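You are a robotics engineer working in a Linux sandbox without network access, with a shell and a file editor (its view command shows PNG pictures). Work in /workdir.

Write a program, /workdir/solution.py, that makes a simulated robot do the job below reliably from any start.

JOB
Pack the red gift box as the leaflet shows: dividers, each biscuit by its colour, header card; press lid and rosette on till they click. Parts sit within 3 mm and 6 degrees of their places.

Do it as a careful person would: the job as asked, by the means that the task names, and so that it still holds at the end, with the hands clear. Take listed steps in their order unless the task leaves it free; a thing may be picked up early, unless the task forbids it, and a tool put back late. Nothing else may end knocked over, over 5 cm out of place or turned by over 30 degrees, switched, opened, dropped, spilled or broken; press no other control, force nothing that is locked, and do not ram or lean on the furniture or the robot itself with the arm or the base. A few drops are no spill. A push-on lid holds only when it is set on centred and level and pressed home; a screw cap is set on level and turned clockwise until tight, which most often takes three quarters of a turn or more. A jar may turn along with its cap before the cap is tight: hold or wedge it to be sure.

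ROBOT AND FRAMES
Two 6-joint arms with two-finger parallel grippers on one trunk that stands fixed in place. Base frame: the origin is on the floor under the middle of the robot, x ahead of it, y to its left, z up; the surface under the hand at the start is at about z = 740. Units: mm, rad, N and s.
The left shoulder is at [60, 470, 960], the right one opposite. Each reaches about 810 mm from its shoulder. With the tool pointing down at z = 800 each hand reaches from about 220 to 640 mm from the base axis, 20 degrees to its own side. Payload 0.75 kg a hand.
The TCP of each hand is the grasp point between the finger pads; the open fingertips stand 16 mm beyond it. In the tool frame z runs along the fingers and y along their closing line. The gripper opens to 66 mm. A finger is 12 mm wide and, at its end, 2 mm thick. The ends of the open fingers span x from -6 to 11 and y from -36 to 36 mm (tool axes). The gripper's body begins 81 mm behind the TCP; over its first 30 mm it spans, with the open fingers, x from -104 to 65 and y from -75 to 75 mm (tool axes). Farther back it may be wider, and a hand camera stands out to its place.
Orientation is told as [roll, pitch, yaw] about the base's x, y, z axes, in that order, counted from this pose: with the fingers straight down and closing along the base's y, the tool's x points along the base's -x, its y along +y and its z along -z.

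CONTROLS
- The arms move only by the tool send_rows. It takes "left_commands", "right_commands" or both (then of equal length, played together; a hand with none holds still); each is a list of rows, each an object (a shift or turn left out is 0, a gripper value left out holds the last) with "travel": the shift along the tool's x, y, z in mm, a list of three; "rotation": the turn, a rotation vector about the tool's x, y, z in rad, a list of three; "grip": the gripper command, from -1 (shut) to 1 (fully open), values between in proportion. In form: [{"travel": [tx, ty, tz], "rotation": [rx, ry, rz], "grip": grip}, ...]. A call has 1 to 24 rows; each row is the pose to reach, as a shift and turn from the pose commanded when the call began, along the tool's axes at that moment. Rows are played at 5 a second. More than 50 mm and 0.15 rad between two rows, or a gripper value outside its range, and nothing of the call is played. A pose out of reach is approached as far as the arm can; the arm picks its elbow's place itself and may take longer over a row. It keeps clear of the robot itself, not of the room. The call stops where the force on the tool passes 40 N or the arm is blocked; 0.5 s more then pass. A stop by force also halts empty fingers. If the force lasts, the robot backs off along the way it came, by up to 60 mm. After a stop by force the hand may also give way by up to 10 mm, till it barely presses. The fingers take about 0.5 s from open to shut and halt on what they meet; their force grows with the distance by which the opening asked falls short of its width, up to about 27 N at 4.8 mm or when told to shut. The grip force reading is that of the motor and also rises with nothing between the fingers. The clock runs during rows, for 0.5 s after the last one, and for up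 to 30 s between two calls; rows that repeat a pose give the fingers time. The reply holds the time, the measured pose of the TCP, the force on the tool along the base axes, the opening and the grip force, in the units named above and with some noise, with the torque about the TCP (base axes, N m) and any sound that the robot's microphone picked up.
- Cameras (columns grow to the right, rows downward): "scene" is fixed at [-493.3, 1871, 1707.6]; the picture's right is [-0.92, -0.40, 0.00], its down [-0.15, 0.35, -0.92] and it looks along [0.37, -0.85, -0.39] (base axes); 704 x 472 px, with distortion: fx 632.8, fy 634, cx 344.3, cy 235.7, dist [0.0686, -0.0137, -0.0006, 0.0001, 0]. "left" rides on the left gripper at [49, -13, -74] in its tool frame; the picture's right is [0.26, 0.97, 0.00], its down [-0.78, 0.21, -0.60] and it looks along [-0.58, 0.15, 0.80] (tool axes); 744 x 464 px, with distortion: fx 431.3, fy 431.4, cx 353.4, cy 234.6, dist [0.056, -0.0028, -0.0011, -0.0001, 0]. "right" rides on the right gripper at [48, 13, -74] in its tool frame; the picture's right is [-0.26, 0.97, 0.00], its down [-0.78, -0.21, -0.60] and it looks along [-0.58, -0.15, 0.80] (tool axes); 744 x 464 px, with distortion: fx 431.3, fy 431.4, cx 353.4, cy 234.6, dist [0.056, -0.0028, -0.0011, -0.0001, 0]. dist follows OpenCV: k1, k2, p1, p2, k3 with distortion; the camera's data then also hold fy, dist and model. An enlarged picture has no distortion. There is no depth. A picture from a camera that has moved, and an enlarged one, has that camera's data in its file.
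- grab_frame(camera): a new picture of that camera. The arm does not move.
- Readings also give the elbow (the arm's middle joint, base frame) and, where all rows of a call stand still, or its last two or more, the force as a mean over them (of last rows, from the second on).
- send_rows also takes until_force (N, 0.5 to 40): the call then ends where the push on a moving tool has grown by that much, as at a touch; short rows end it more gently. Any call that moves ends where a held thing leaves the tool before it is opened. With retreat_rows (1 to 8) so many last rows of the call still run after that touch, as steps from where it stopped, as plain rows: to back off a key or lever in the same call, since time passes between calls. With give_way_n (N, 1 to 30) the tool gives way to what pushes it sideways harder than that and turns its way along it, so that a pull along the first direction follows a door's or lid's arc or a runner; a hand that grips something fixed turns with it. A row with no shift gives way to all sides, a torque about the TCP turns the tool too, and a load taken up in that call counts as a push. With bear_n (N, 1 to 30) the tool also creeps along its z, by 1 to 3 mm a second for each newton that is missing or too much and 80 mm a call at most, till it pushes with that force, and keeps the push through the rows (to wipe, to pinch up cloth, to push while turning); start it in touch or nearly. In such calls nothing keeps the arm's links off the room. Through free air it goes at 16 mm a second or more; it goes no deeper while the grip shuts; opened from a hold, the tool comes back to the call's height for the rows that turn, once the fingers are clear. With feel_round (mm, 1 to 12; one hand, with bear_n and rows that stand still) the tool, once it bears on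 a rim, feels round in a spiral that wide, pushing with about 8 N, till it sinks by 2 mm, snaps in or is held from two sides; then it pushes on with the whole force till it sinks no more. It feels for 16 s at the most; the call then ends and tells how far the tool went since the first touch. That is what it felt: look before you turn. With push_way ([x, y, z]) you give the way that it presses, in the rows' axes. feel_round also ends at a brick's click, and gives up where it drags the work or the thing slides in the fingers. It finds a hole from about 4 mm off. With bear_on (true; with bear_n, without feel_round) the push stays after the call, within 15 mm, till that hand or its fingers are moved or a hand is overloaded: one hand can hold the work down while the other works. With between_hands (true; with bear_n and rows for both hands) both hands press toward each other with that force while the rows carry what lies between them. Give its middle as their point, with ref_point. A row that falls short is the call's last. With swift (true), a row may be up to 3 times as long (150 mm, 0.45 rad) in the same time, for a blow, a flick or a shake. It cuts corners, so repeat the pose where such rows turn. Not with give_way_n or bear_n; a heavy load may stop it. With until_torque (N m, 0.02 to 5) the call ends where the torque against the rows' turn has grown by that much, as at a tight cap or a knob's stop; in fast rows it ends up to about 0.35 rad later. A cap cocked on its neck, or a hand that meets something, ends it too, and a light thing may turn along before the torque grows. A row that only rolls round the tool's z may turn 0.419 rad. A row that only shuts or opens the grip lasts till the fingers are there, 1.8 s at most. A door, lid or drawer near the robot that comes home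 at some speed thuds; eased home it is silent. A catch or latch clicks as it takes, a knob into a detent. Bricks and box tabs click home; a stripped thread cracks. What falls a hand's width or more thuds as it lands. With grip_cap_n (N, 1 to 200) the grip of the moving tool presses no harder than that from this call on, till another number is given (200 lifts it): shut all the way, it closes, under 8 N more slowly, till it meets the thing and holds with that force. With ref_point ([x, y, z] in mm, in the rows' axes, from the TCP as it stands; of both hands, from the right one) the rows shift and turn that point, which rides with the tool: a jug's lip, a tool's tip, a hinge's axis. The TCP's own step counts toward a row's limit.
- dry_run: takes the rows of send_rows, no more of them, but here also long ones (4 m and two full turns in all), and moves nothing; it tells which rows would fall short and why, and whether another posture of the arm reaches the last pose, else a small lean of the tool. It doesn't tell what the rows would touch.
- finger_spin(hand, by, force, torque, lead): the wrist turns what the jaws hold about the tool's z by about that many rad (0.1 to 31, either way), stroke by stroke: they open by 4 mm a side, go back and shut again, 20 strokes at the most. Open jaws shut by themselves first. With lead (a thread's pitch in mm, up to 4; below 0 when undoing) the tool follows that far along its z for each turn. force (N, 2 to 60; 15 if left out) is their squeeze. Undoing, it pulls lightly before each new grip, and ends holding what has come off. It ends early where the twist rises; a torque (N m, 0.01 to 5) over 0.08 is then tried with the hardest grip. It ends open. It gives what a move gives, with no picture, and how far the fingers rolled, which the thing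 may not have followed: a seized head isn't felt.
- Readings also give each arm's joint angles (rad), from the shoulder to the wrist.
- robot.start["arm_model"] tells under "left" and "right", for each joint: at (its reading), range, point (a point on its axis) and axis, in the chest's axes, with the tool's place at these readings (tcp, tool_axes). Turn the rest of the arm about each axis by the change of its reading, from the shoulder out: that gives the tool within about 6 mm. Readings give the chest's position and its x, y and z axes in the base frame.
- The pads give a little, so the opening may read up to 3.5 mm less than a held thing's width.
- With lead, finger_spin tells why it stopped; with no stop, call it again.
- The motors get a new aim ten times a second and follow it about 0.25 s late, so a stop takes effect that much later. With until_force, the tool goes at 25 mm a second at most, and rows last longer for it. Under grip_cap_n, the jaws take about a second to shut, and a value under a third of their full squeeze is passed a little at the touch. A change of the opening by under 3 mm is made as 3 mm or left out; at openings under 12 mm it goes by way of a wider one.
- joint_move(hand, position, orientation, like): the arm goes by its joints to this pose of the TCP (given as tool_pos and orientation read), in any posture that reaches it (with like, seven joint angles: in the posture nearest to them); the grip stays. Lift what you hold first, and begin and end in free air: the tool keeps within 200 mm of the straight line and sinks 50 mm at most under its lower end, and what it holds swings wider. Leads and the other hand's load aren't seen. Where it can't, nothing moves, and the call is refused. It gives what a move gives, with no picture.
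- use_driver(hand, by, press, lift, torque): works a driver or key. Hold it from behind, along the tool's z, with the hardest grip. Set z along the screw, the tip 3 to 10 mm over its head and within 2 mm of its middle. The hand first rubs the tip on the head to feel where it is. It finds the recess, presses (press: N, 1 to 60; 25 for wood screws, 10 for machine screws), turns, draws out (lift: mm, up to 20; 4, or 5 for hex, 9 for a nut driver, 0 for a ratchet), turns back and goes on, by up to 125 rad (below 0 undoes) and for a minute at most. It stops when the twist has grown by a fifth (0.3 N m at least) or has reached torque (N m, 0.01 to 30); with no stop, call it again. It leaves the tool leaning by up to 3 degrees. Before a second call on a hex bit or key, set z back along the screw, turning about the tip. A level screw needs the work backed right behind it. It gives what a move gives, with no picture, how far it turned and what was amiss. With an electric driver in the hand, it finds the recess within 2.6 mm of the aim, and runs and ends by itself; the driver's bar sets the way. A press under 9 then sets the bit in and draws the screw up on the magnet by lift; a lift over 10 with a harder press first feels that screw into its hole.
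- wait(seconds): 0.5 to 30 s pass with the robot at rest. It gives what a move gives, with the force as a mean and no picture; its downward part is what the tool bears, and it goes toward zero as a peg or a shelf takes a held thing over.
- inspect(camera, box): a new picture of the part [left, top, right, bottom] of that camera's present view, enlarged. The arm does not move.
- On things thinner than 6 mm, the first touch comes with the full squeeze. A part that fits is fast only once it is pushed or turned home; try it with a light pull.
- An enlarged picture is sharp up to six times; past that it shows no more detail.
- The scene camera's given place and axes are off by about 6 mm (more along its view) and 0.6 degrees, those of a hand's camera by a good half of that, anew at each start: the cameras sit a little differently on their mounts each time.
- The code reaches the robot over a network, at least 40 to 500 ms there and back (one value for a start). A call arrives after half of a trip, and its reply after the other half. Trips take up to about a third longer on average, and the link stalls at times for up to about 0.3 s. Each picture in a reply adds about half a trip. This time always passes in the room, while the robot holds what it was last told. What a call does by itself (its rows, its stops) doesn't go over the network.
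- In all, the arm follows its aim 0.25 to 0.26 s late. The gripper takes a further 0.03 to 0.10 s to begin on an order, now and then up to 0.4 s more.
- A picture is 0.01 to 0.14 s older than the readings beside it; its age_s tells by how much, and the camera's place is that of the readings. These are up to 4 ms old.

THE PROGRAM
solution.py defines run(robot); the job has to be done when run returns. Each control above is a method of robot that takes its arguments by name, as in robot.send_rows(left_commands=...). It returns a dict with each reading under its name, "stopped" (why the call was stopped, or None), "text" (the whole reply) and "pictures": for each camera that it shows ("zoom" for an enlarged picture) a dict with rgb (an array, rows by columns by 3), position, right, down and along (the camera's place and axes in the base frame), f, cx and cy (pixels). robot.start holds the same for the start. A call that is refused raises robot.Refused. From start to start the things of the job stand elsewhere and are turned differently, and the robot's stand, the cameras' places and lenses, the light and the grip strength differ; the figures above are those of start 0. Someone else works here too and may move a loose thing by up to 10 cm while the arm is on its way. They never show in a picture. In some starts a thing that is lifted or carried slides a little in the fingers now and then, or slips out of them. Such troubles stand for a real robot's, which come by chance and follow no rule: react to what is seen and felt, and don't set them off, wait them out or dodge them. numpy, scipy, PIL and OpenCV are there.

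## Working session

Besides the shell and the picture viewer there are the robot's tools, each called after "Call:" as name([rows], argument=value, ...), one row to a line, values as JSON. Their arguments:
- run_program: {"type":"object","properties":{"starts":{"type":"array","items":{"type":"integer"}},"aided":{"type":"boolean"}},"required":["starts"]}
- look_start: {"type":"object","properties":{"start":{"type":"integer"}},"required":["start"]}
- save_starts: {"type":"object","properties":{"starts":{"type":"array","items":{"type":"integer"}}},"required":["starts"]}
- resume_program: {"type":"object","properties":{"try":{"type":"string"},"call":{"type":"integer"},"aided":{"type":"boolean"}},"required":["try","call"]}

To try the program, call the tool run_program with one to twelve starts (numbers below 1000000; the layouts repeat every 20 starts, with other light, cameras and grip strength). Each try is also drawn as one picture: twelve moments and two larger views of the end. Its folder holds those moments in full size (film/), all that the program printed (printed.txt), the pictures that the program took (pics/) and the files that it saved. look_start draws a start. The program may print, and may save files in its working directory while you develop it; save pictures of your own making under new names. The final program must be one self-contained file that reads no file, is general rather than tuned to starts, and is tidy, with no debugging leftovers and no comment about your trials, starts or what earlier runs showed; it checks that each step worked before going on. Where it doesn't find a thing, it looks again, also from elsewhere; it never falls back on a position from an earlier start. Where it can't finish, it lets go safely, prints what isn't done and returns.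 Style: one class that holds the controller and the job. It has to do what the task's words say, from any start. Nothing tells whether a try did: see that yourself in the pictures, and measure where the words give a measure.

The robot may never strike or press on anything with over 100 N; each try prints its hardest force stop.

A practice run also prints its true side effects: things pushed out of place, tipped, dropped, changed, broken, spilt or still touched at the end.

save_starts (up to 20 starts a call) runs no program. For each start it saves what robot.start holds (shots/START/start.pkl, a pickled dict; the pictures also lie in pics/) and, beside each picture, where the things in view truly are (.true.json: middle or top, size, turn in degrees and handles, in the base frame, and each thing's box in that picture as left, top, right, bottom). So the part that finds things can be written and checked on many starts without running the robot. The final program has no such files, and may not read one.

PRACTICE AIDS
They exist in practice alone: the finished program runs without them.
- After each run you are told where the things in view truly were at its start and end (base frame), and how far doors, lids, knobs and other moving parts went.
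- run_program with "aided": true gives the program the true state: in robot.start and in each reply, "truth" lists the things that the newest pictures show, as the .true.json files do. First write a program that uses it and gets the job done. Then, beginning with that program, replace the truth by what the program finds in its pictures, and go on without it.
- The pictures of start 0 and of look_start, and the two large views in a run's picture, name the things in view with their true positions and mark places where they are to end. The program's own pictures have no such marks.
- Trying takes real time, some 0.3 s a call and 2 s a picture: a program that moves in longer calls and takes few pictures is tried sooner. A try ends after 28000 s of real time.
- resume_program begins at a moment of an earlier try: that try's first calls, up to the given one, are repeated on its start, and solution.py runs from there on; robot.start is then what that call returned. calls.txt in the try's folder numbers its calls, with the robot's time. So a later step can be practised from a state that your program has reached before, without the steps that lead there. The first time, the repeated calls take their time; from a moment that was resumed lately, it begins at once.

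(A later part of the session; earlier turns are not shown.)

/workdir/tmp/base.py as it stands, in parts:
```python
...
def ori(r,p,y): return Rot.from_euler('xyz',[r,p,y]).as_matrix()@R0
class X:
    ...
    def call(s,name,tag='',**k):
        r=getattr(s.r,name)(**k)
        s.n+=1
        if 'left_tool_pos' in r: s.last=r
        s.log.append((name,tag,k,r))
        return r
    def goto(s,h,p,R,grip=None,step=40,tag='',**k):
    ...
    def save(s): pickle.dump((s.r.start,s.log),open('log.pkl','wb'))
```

```bash
cd /workdir; cat > tmp/mg.py <<'E'
import sys,cv2,numpy as np,os
# usage: mg.py out cols w [flip] files...
out=sys.argv[1];cols=int(sys.argv[2]);w=int(sys.argv[3]);fs=sys.argv[4:]
flip=False
if fs[0]=='flip': flip=True; fs=fs[1:]
h=int(w*0.64);ims=[]
for f in fs:
    im=cv2.imread(f)
    if flip: im=im[::-1,::-1]
    k=min(w/im.shape[1],h/im.shape[0]); im=cv2.resize(im,None,fx=k,fy=k,interpolation=cv2.INTER_AREA)
    c=np.zeros((h,w,3),np.uint8); c[:min(h,im.shape[0]),:min(w,im.shape[1])]=im[:h,:w]
    cv2.putText(c,os.path.basename(f)[:-4],(4,16),0,0.55,(255,128,0),2); ims.append(c)
while len(ims)%cols: ims.append(np.zeros_like(ims[0]))
cv2.imwrite(out,np.vstack([np.hstack(ims[i:i+cols]) for i in range(0,len(ims),cols)]),[1,90])
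E
cd runs/004_start1/pics; ls *.png; python3 /workdir/tmp/mg.py /workdir/tmp/a.jpg 2 744 flip $(ls *.png | sed -n '5p;7p;9,10p;12,13p')
```

```text
000_left.png
000_right.png
000_scene.png
003_right.png
004_zoom.png
007_right.png
008_zoom.png
010_right.png
011_zoom.png
012_zoom.png
014_right.png
015_zoom.png
016_zoom.png
019_right.png
021_right.png
022_zoom.png
024_right.png
027_right.png
028_zoom.png
029_zoom.png
030_zoom.png
031_zoom.png
032_zoom.png
033_zoom.png
```

View /workdir/tmp/a.jpg

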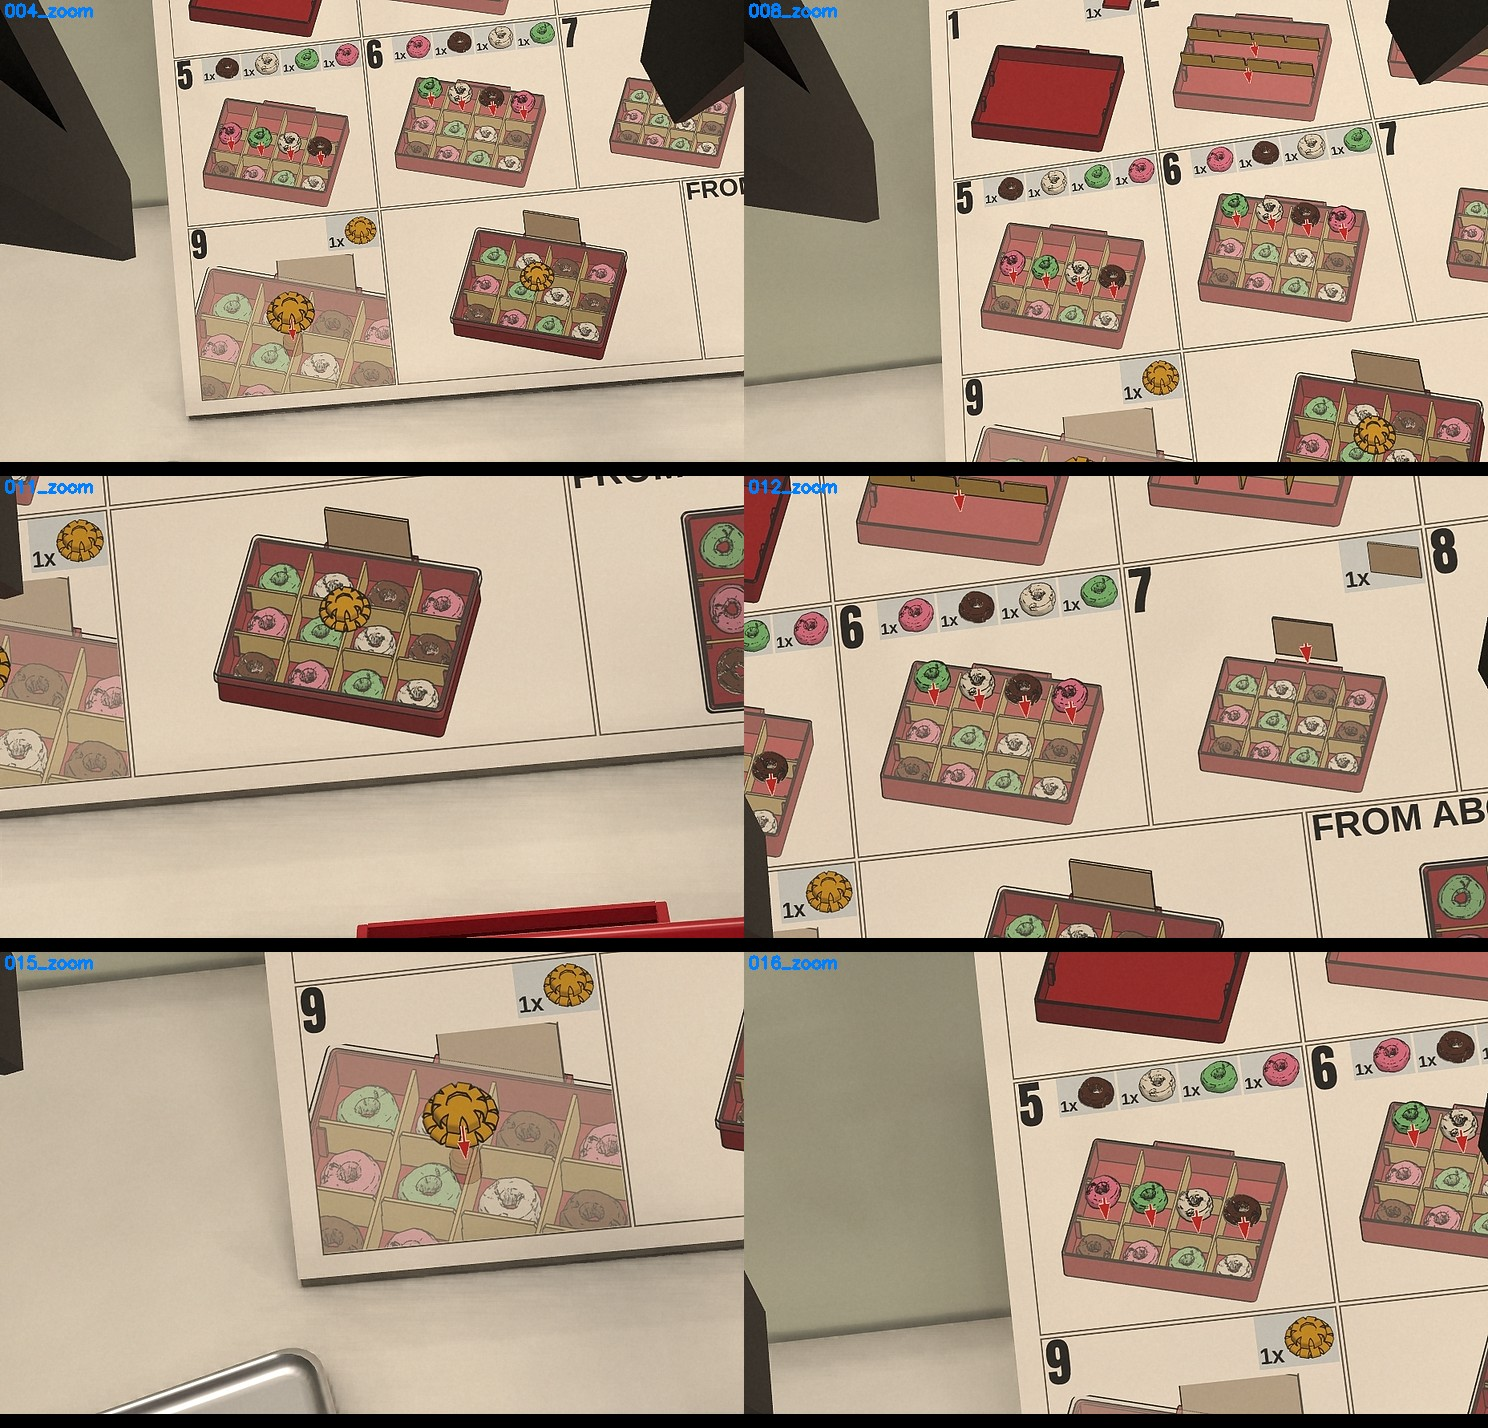

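```bash
cd /workdir/runs/004_start1/pics; python3 /workdir/tmp/mg.py /workdir/tmp/a.jpg 2 744 flip 019_right.png 021_right.png 022_zoom.png 024_right.png 027_right.png 028_zoom.png;  python3 /workdir/tmp/mg.py /workdir/tmp/b.jpg 2 744 029_zoom.png 030_zoom.png 031_zoom.png 032_zoom.png 033_zoom.png
```

```text
(no output)
```

View /workdir/tmp/a.jpg

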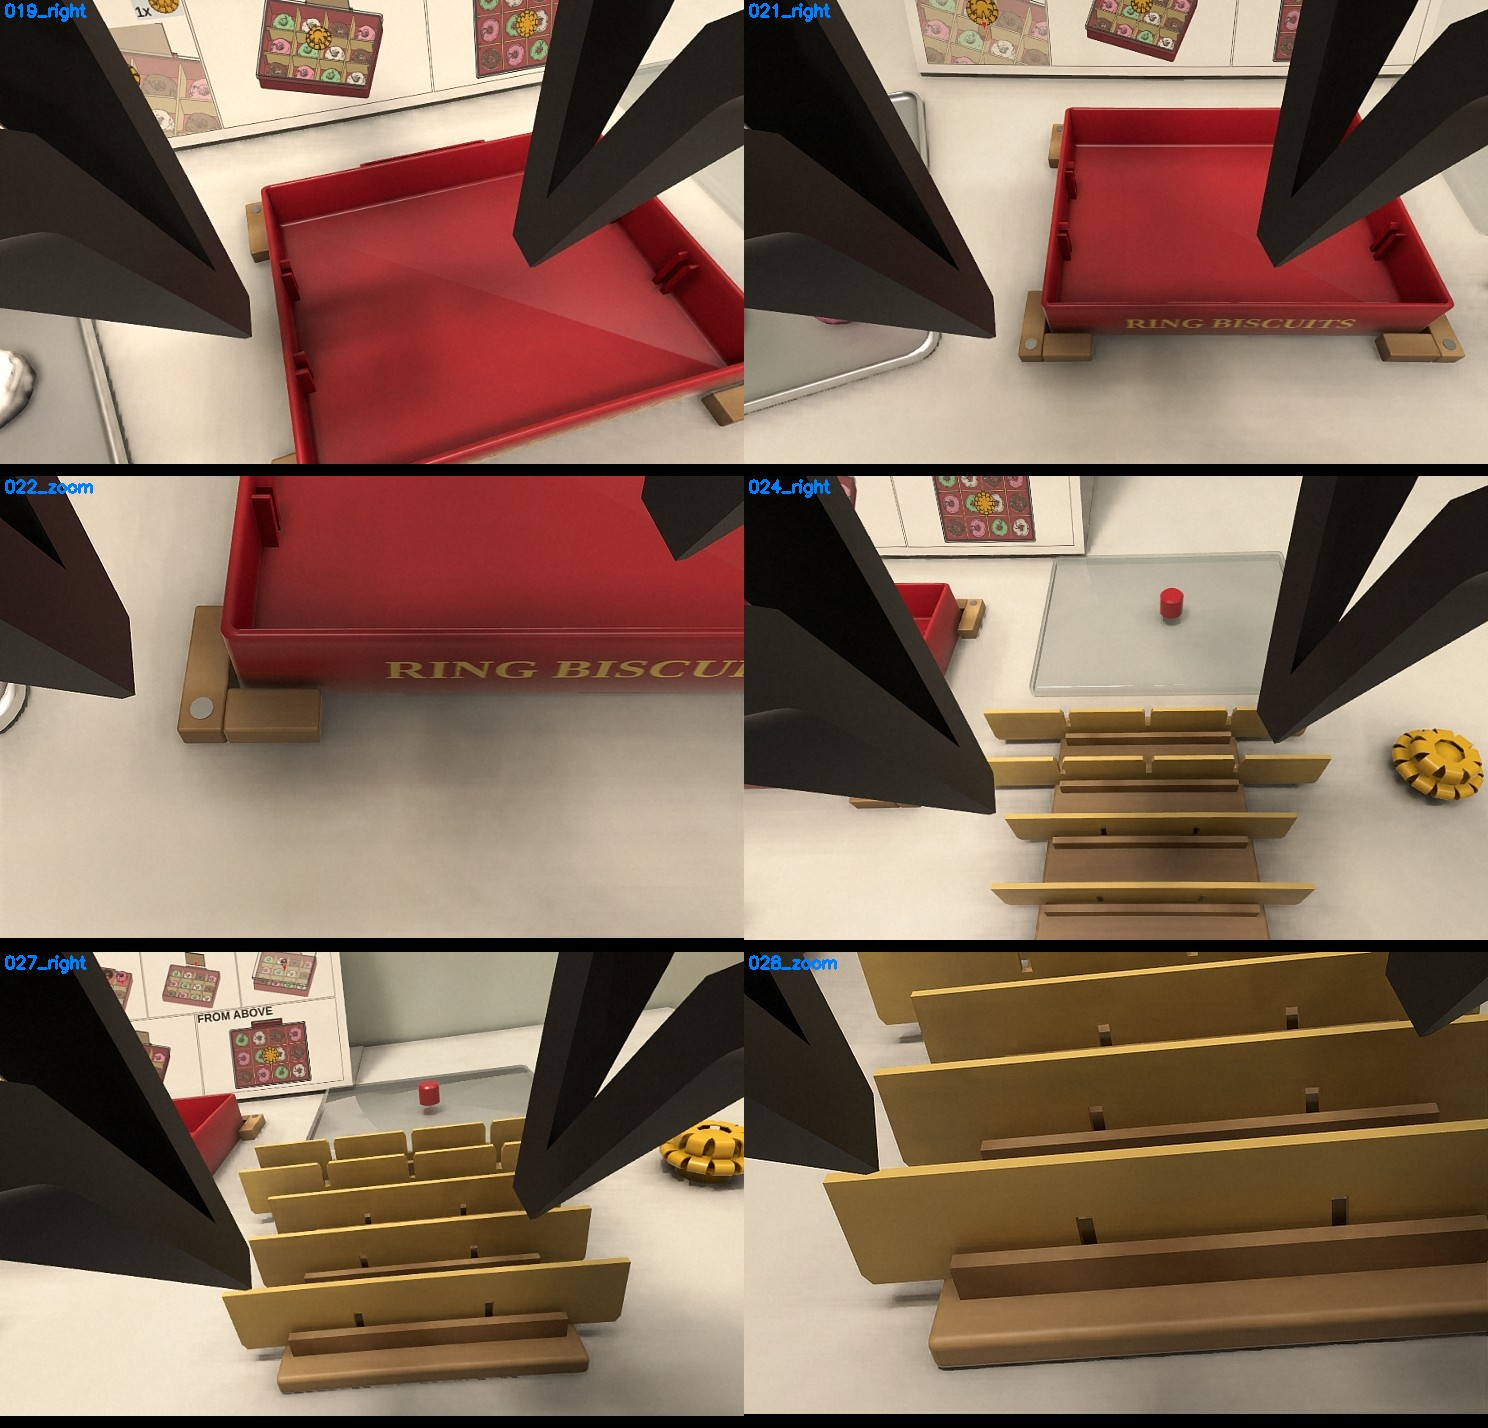

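View /workdir/tmp/b.jpg

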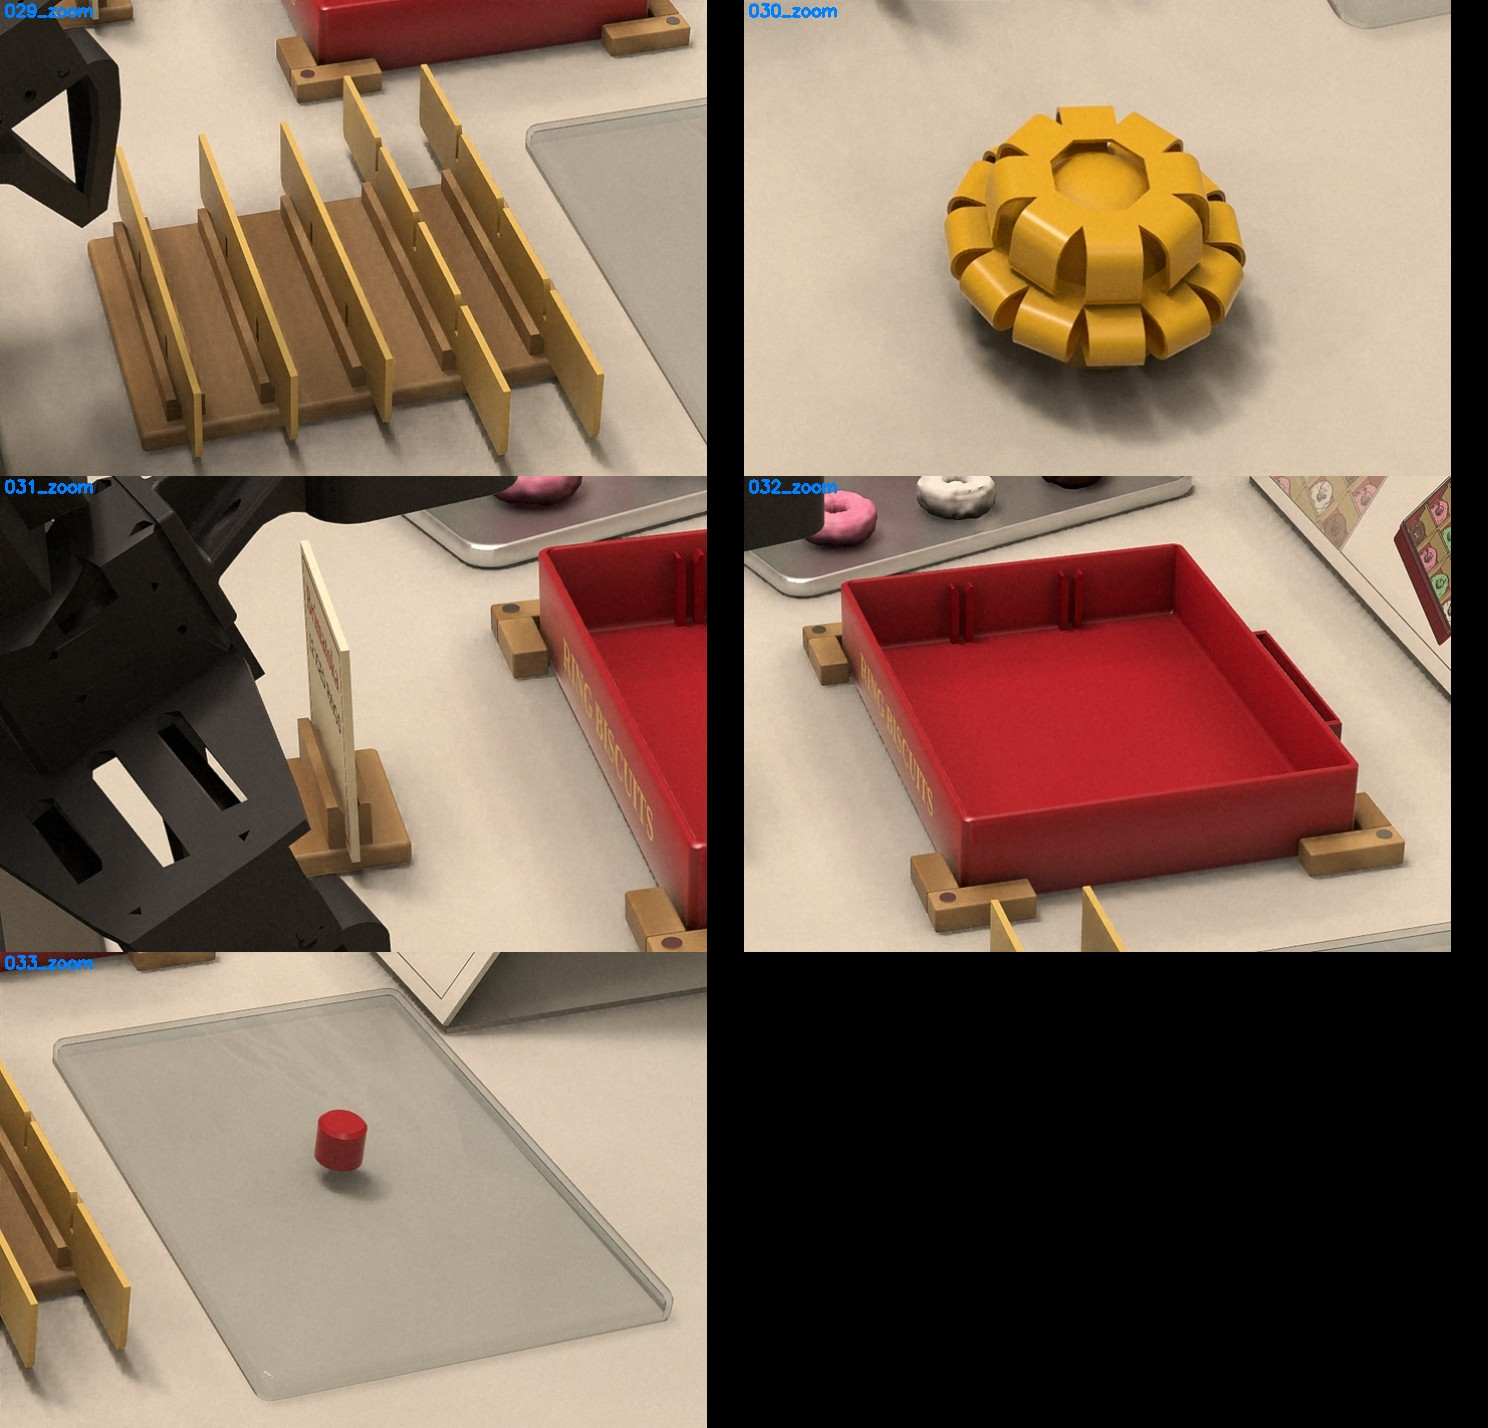

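```bash
cd /workdir; cat tmp/base.py > solution.py; cat >> solution.py <<'E'
def run(robot):
    x=X(robot)
    h='right'
    def show(t):
        r=x.last
        print('%-14s'%t,r['t'],r[h+'_tool_pos'],r[h+'_orientation'],r[h+'_joint angles'],r[h+'_ft_force'],r['stopped'])
    def step(d,w=(0,0,0),n=1,hold=0):
        rows=[dict(travel=[float(a*(i+1)/n) for a in d],rotation=[float(a*(i+1)/n) for a in w]) for i in range(n)]
        rows+=[rows[-1]]*hold
        x.call('send_rows','',**{h+'_commands':rows}); show(str(d)+str(w if any(w) else ''))
    x.goto('left',[350,380,1000],ori(0,0,0))
    r=x.call('joint_move',hand=h,position=[400,-50,850],orientation=[0,0,0]); show('jm'); print(r['text'])
    for i in range(4):
        x.call('wait',seconds=1.0); show('wait')
    for i in range(3): step([0,0,0])
    for ax in range(3):
        for sg,n in ((1,8),(-1,14),(1,6)):
            d=[0,0,0]; d[ax]=sg*1.0
            for i in range(n): step(d)
        x.call('wait',seconds=3.0); show('wait')
    for sg,n in ((1,5),(-1,10),(1,5)):
        for i in range(n): step([0,0,0],(0,0,0.005*sg))
    step([0,60,0],n=2); x.call('wait',seconds=2.0); show('wait')
    step([0,-60,0],n=2); x.call('wait',seconds=2.0); show('wait')
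    step([0,0,-60],n=2); x.call('wait',seconds=2.0); show('wait')
    step([0,0,60],n=2); x.call('wait',seconds=2.0); show('wait')
    x.save()
E
```

```text
(no output)
```

Call:
run_program(starts=[1])

```text
start 1: the program ran to its end; ended at 123 s after 124 calls; force stops 0; side effects: none; picture: runs/005_start1/film.png
truly, at the start (base frame, mm): long divider middle [364.0, -350.0, 762.0], turned -90.0 degrees; long divider middle [396.0, -350.0, 762.0], turned -90.0 degrees; short divider middle [268.0, -350.0, 762.0], turned -90.0 degrees; short divider middle [300.0, -350.0, 762.0], turned -90.0 degrees; short divider middle [332.0, -350.0, 762.0], turned -90.0 degrees; iced biscuit middle [412.0, 250.0, 752.0], turned -120.0 degrees; iced biscuit middle [390.0, 104.0, 752.0], turned -25.0 degrees; iced biscuit middle [368.0, 166.0, 752.0], turned -8.0 degrees; iced biscuit middle [326.0, 295.0, 752.0], turned 54.0 degrees; iced biscuit middle [433.0, 189.0, 752.0], turned 45.0 degrees; iced biscuit middle [391.0, 313.0, 752.0], turned -178.0 degrees; iced biscuit middle [348.0, 229.0, 752.0], turned -27.0 degrees; iced biscuit middle [494.0, 208.0, 752.0], turned -73.0 degrees; iced biscuit middle [476.0, 270.0, 752.0], turned 146.0 degrees; iced biscuit middle [451.0, 121.0, 752.0], turned -94.0 degrees; iced biscuit middle [516.0, 142.0, 752.0], turned -102.0 degrees
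truly, at the end (base frame, mm): long divider middle [364.0, -350.0, 762.0], turned -90.0 degrees; long divider middle [396.0, -350.0, 762.0], turned -90.0 degrees; short divider middle [268.0, -350.0, 762.0], turned -90.0 degrees; short divider middle [300.0, -350.0, 762.0], turned -90.0 degrees; short divider middle [332.0, -350.0, 762.0], turned -90.0 degrees; iced biscuit middle [412.0, 250.0, 752.0], turned -120.0 degrees; iced biscuit middle [390.0, 104.0, 752.0], turned -25.0 degrees; iced biscuit middle [368.0, 166.0, 752.0], turned -8.0 degrees; iced biscuit middle [326.0, 295.0, 752.0], turned 54.0 degrees; iced biscuit middle [433.0, 189.0, 752.0], turned 45.0 degrees; iced biscuit middle [391.0, 313.0, 752.0], turned -178.0 degrees; iced biscuit middle [348.0, 229.0, 752.0], turned -27.0 degrees; iced biscuit middle [494.0, 208.0, 752.0], turned -73.0 degrees; iced biscuit middle [476.0, 270.0, 752.0], turned 146.0 degrees; iced biscuit middle [451.0, 121.0, 752.0], turned -94.0 degrees; iced biscuit middle [516.0, 142.0, 752.0], turned -102.0 degrees
.4, -1.2] None
[0, 0, 0](0, 0, -0.005) 100.6 [397.4, -53.7, 836.8] [-0.025, 0.019, 0.004] [0.89, 0.798, 0.0, 1.08, 0.0, 1.297, 0.885] [-6.9, -8.2, -1.1] None
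[0, 0, 0](0, 0, -0.005) 101.4 [397.5, -53.6, 836.9] [-0.025, 0.019, 0.005] [0.89, 0.798, 0.0, 1.08, 0.0, 1.297, 0.885] [-1.5, -0.5, 0.4] None
[0, 0, 0](0, 0, -0.005) 102.2 [397.5, -53.6, 836.9] [-0.025, 0.019, 0.012] [0.89, 0.798, 0.0, 1.08, 0.0, 1.297, 0.876] [0.4, 2.4, 0.3] None
[0, 0, 0](0, 0, -0.005) 103.0 [397.5, -53.6, 836.9] [-0.025, 0.02, 0.019] [0.89, 0.798, 0.0, 1.08, 0.0, 1.297, 0.869] [-6.1, -7.4, -1.4] None
[0, 0, 0](0, 0, -0.005) 103.9 [397.6, -53.5, 837.0] [-0.025, 0.02, 0.019] [0.89, 0.798, 0.0, 1.079, 0.0, 1.297, 0.869] [-7.0, -5.8, -0.8] None
[0, 0, 0](0, 0, 0.005) 104.7 [397.7, -53.5, 837.0] [-0.023, 0.02, 0.021] [0.89, 0.798, 0.0, 1.079, 0.0, 1.297, 0.867] [-1.3, 0.1, 0.9] None
[0, 0, 0](0, 0, 0.005) 105.5 [397.7, -53.5, 837.0] [-0.023, 0.019, 0.017] [0.89, 0.798, 0.0, 1.079, 0.0, 1.297, 0.871] [1.3, 1.7, 0.2] None
[0, 0, 0](0, 0, 0.005) 106.5 [397.7, -53.5, 837.0] [-0.023, 0.019, 0.016] [0.89, 0.798, 0.0, 1.079, 0.0, 1.297, 0.873] [0.3, 1.5, 0.3] None
[0, 0, 0](0, 0, 0.005) 107.2 [397.7, -53.5, 837.0] [-0.023, 0.019, 0.012] [0.888, 0.798, 0.0, 1.079, 0.0, 1.297, 0.876] [0.8, 2.4, 1.4] None
[0, 0, 0](0, 0, 0.005) 108.1 [397.7, -53.6, 837.0] [-0.023, 0.019, 0.009] [0.888, 0.798, 0.0, 1.079, 0.0, 1.297, 0.88] [1.9, 2.0, 1.3] None
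[0, 60, 0]     109.1 [398.1, 5.6, 840.2] [-0.017, 0.014, 0.002] [0.953, 1.038, 0.0, 0.602, 0.002, 1.524, 0.949] [-15.2, -20.5, -1.1] None
wait           111.7 [398.3, 6.8, 841.0] [-0.017, 0.012, 0.0] [0.953, 1.045, 0.0, 0.586, 0.0, 1.531, 0.951] [-13.1, -20.8, -0.7] None
[0, -60, 0]    112.7 [395.9, -52.5, 825.4] [-0.039, 0.031, -0.002] [0.894, 0.826, 0.0, 1.066, 0.0, 1.299, 0.894] [13.2, 16.8, -2.8] None
wait           115.4 [395.1, -54.0, 824.7] [-0.039, 0.031, -0.002] [0.892, 0.822, 0.0, 1.077, 0.0, 1.293, 0.892] [12.2, 15.3, -3.5] None
[0, 0, -60]    116.4 [394.9, -54.5, 879.3] [-0.046, 0.037, 0.0] [0.892, 0.766, 0.0, 0.993, 0.0, 1.442, 0.892] [-2.7, -2.8, -7.2] None
wait           119.0 [395.1, -54.1, 881.6] [-0.044, 0.035, -0.002] [0.892, 0.764, 0.0, 0.99, 0.0, 1.445, 0.892] [-1.6, -1.6, -6.5] None
[0, 0, 60]     120.0 [398.5, -50.5, 847.5] [-0.007, 0.005, 0.0] [0.892, 0.778, 0.0, 1.077, 0.0, 1.297, 0.89] [4.2, 4.4, 3.8] None
wait           122.6 [397.8, -51.4, 844.7] [-0.011, 0.007, 0.0] [0.892, 0.78, 0.0, 1.086, 0.0, 1.29, 0.89] [3.2, 2.8, 4.0] None
```

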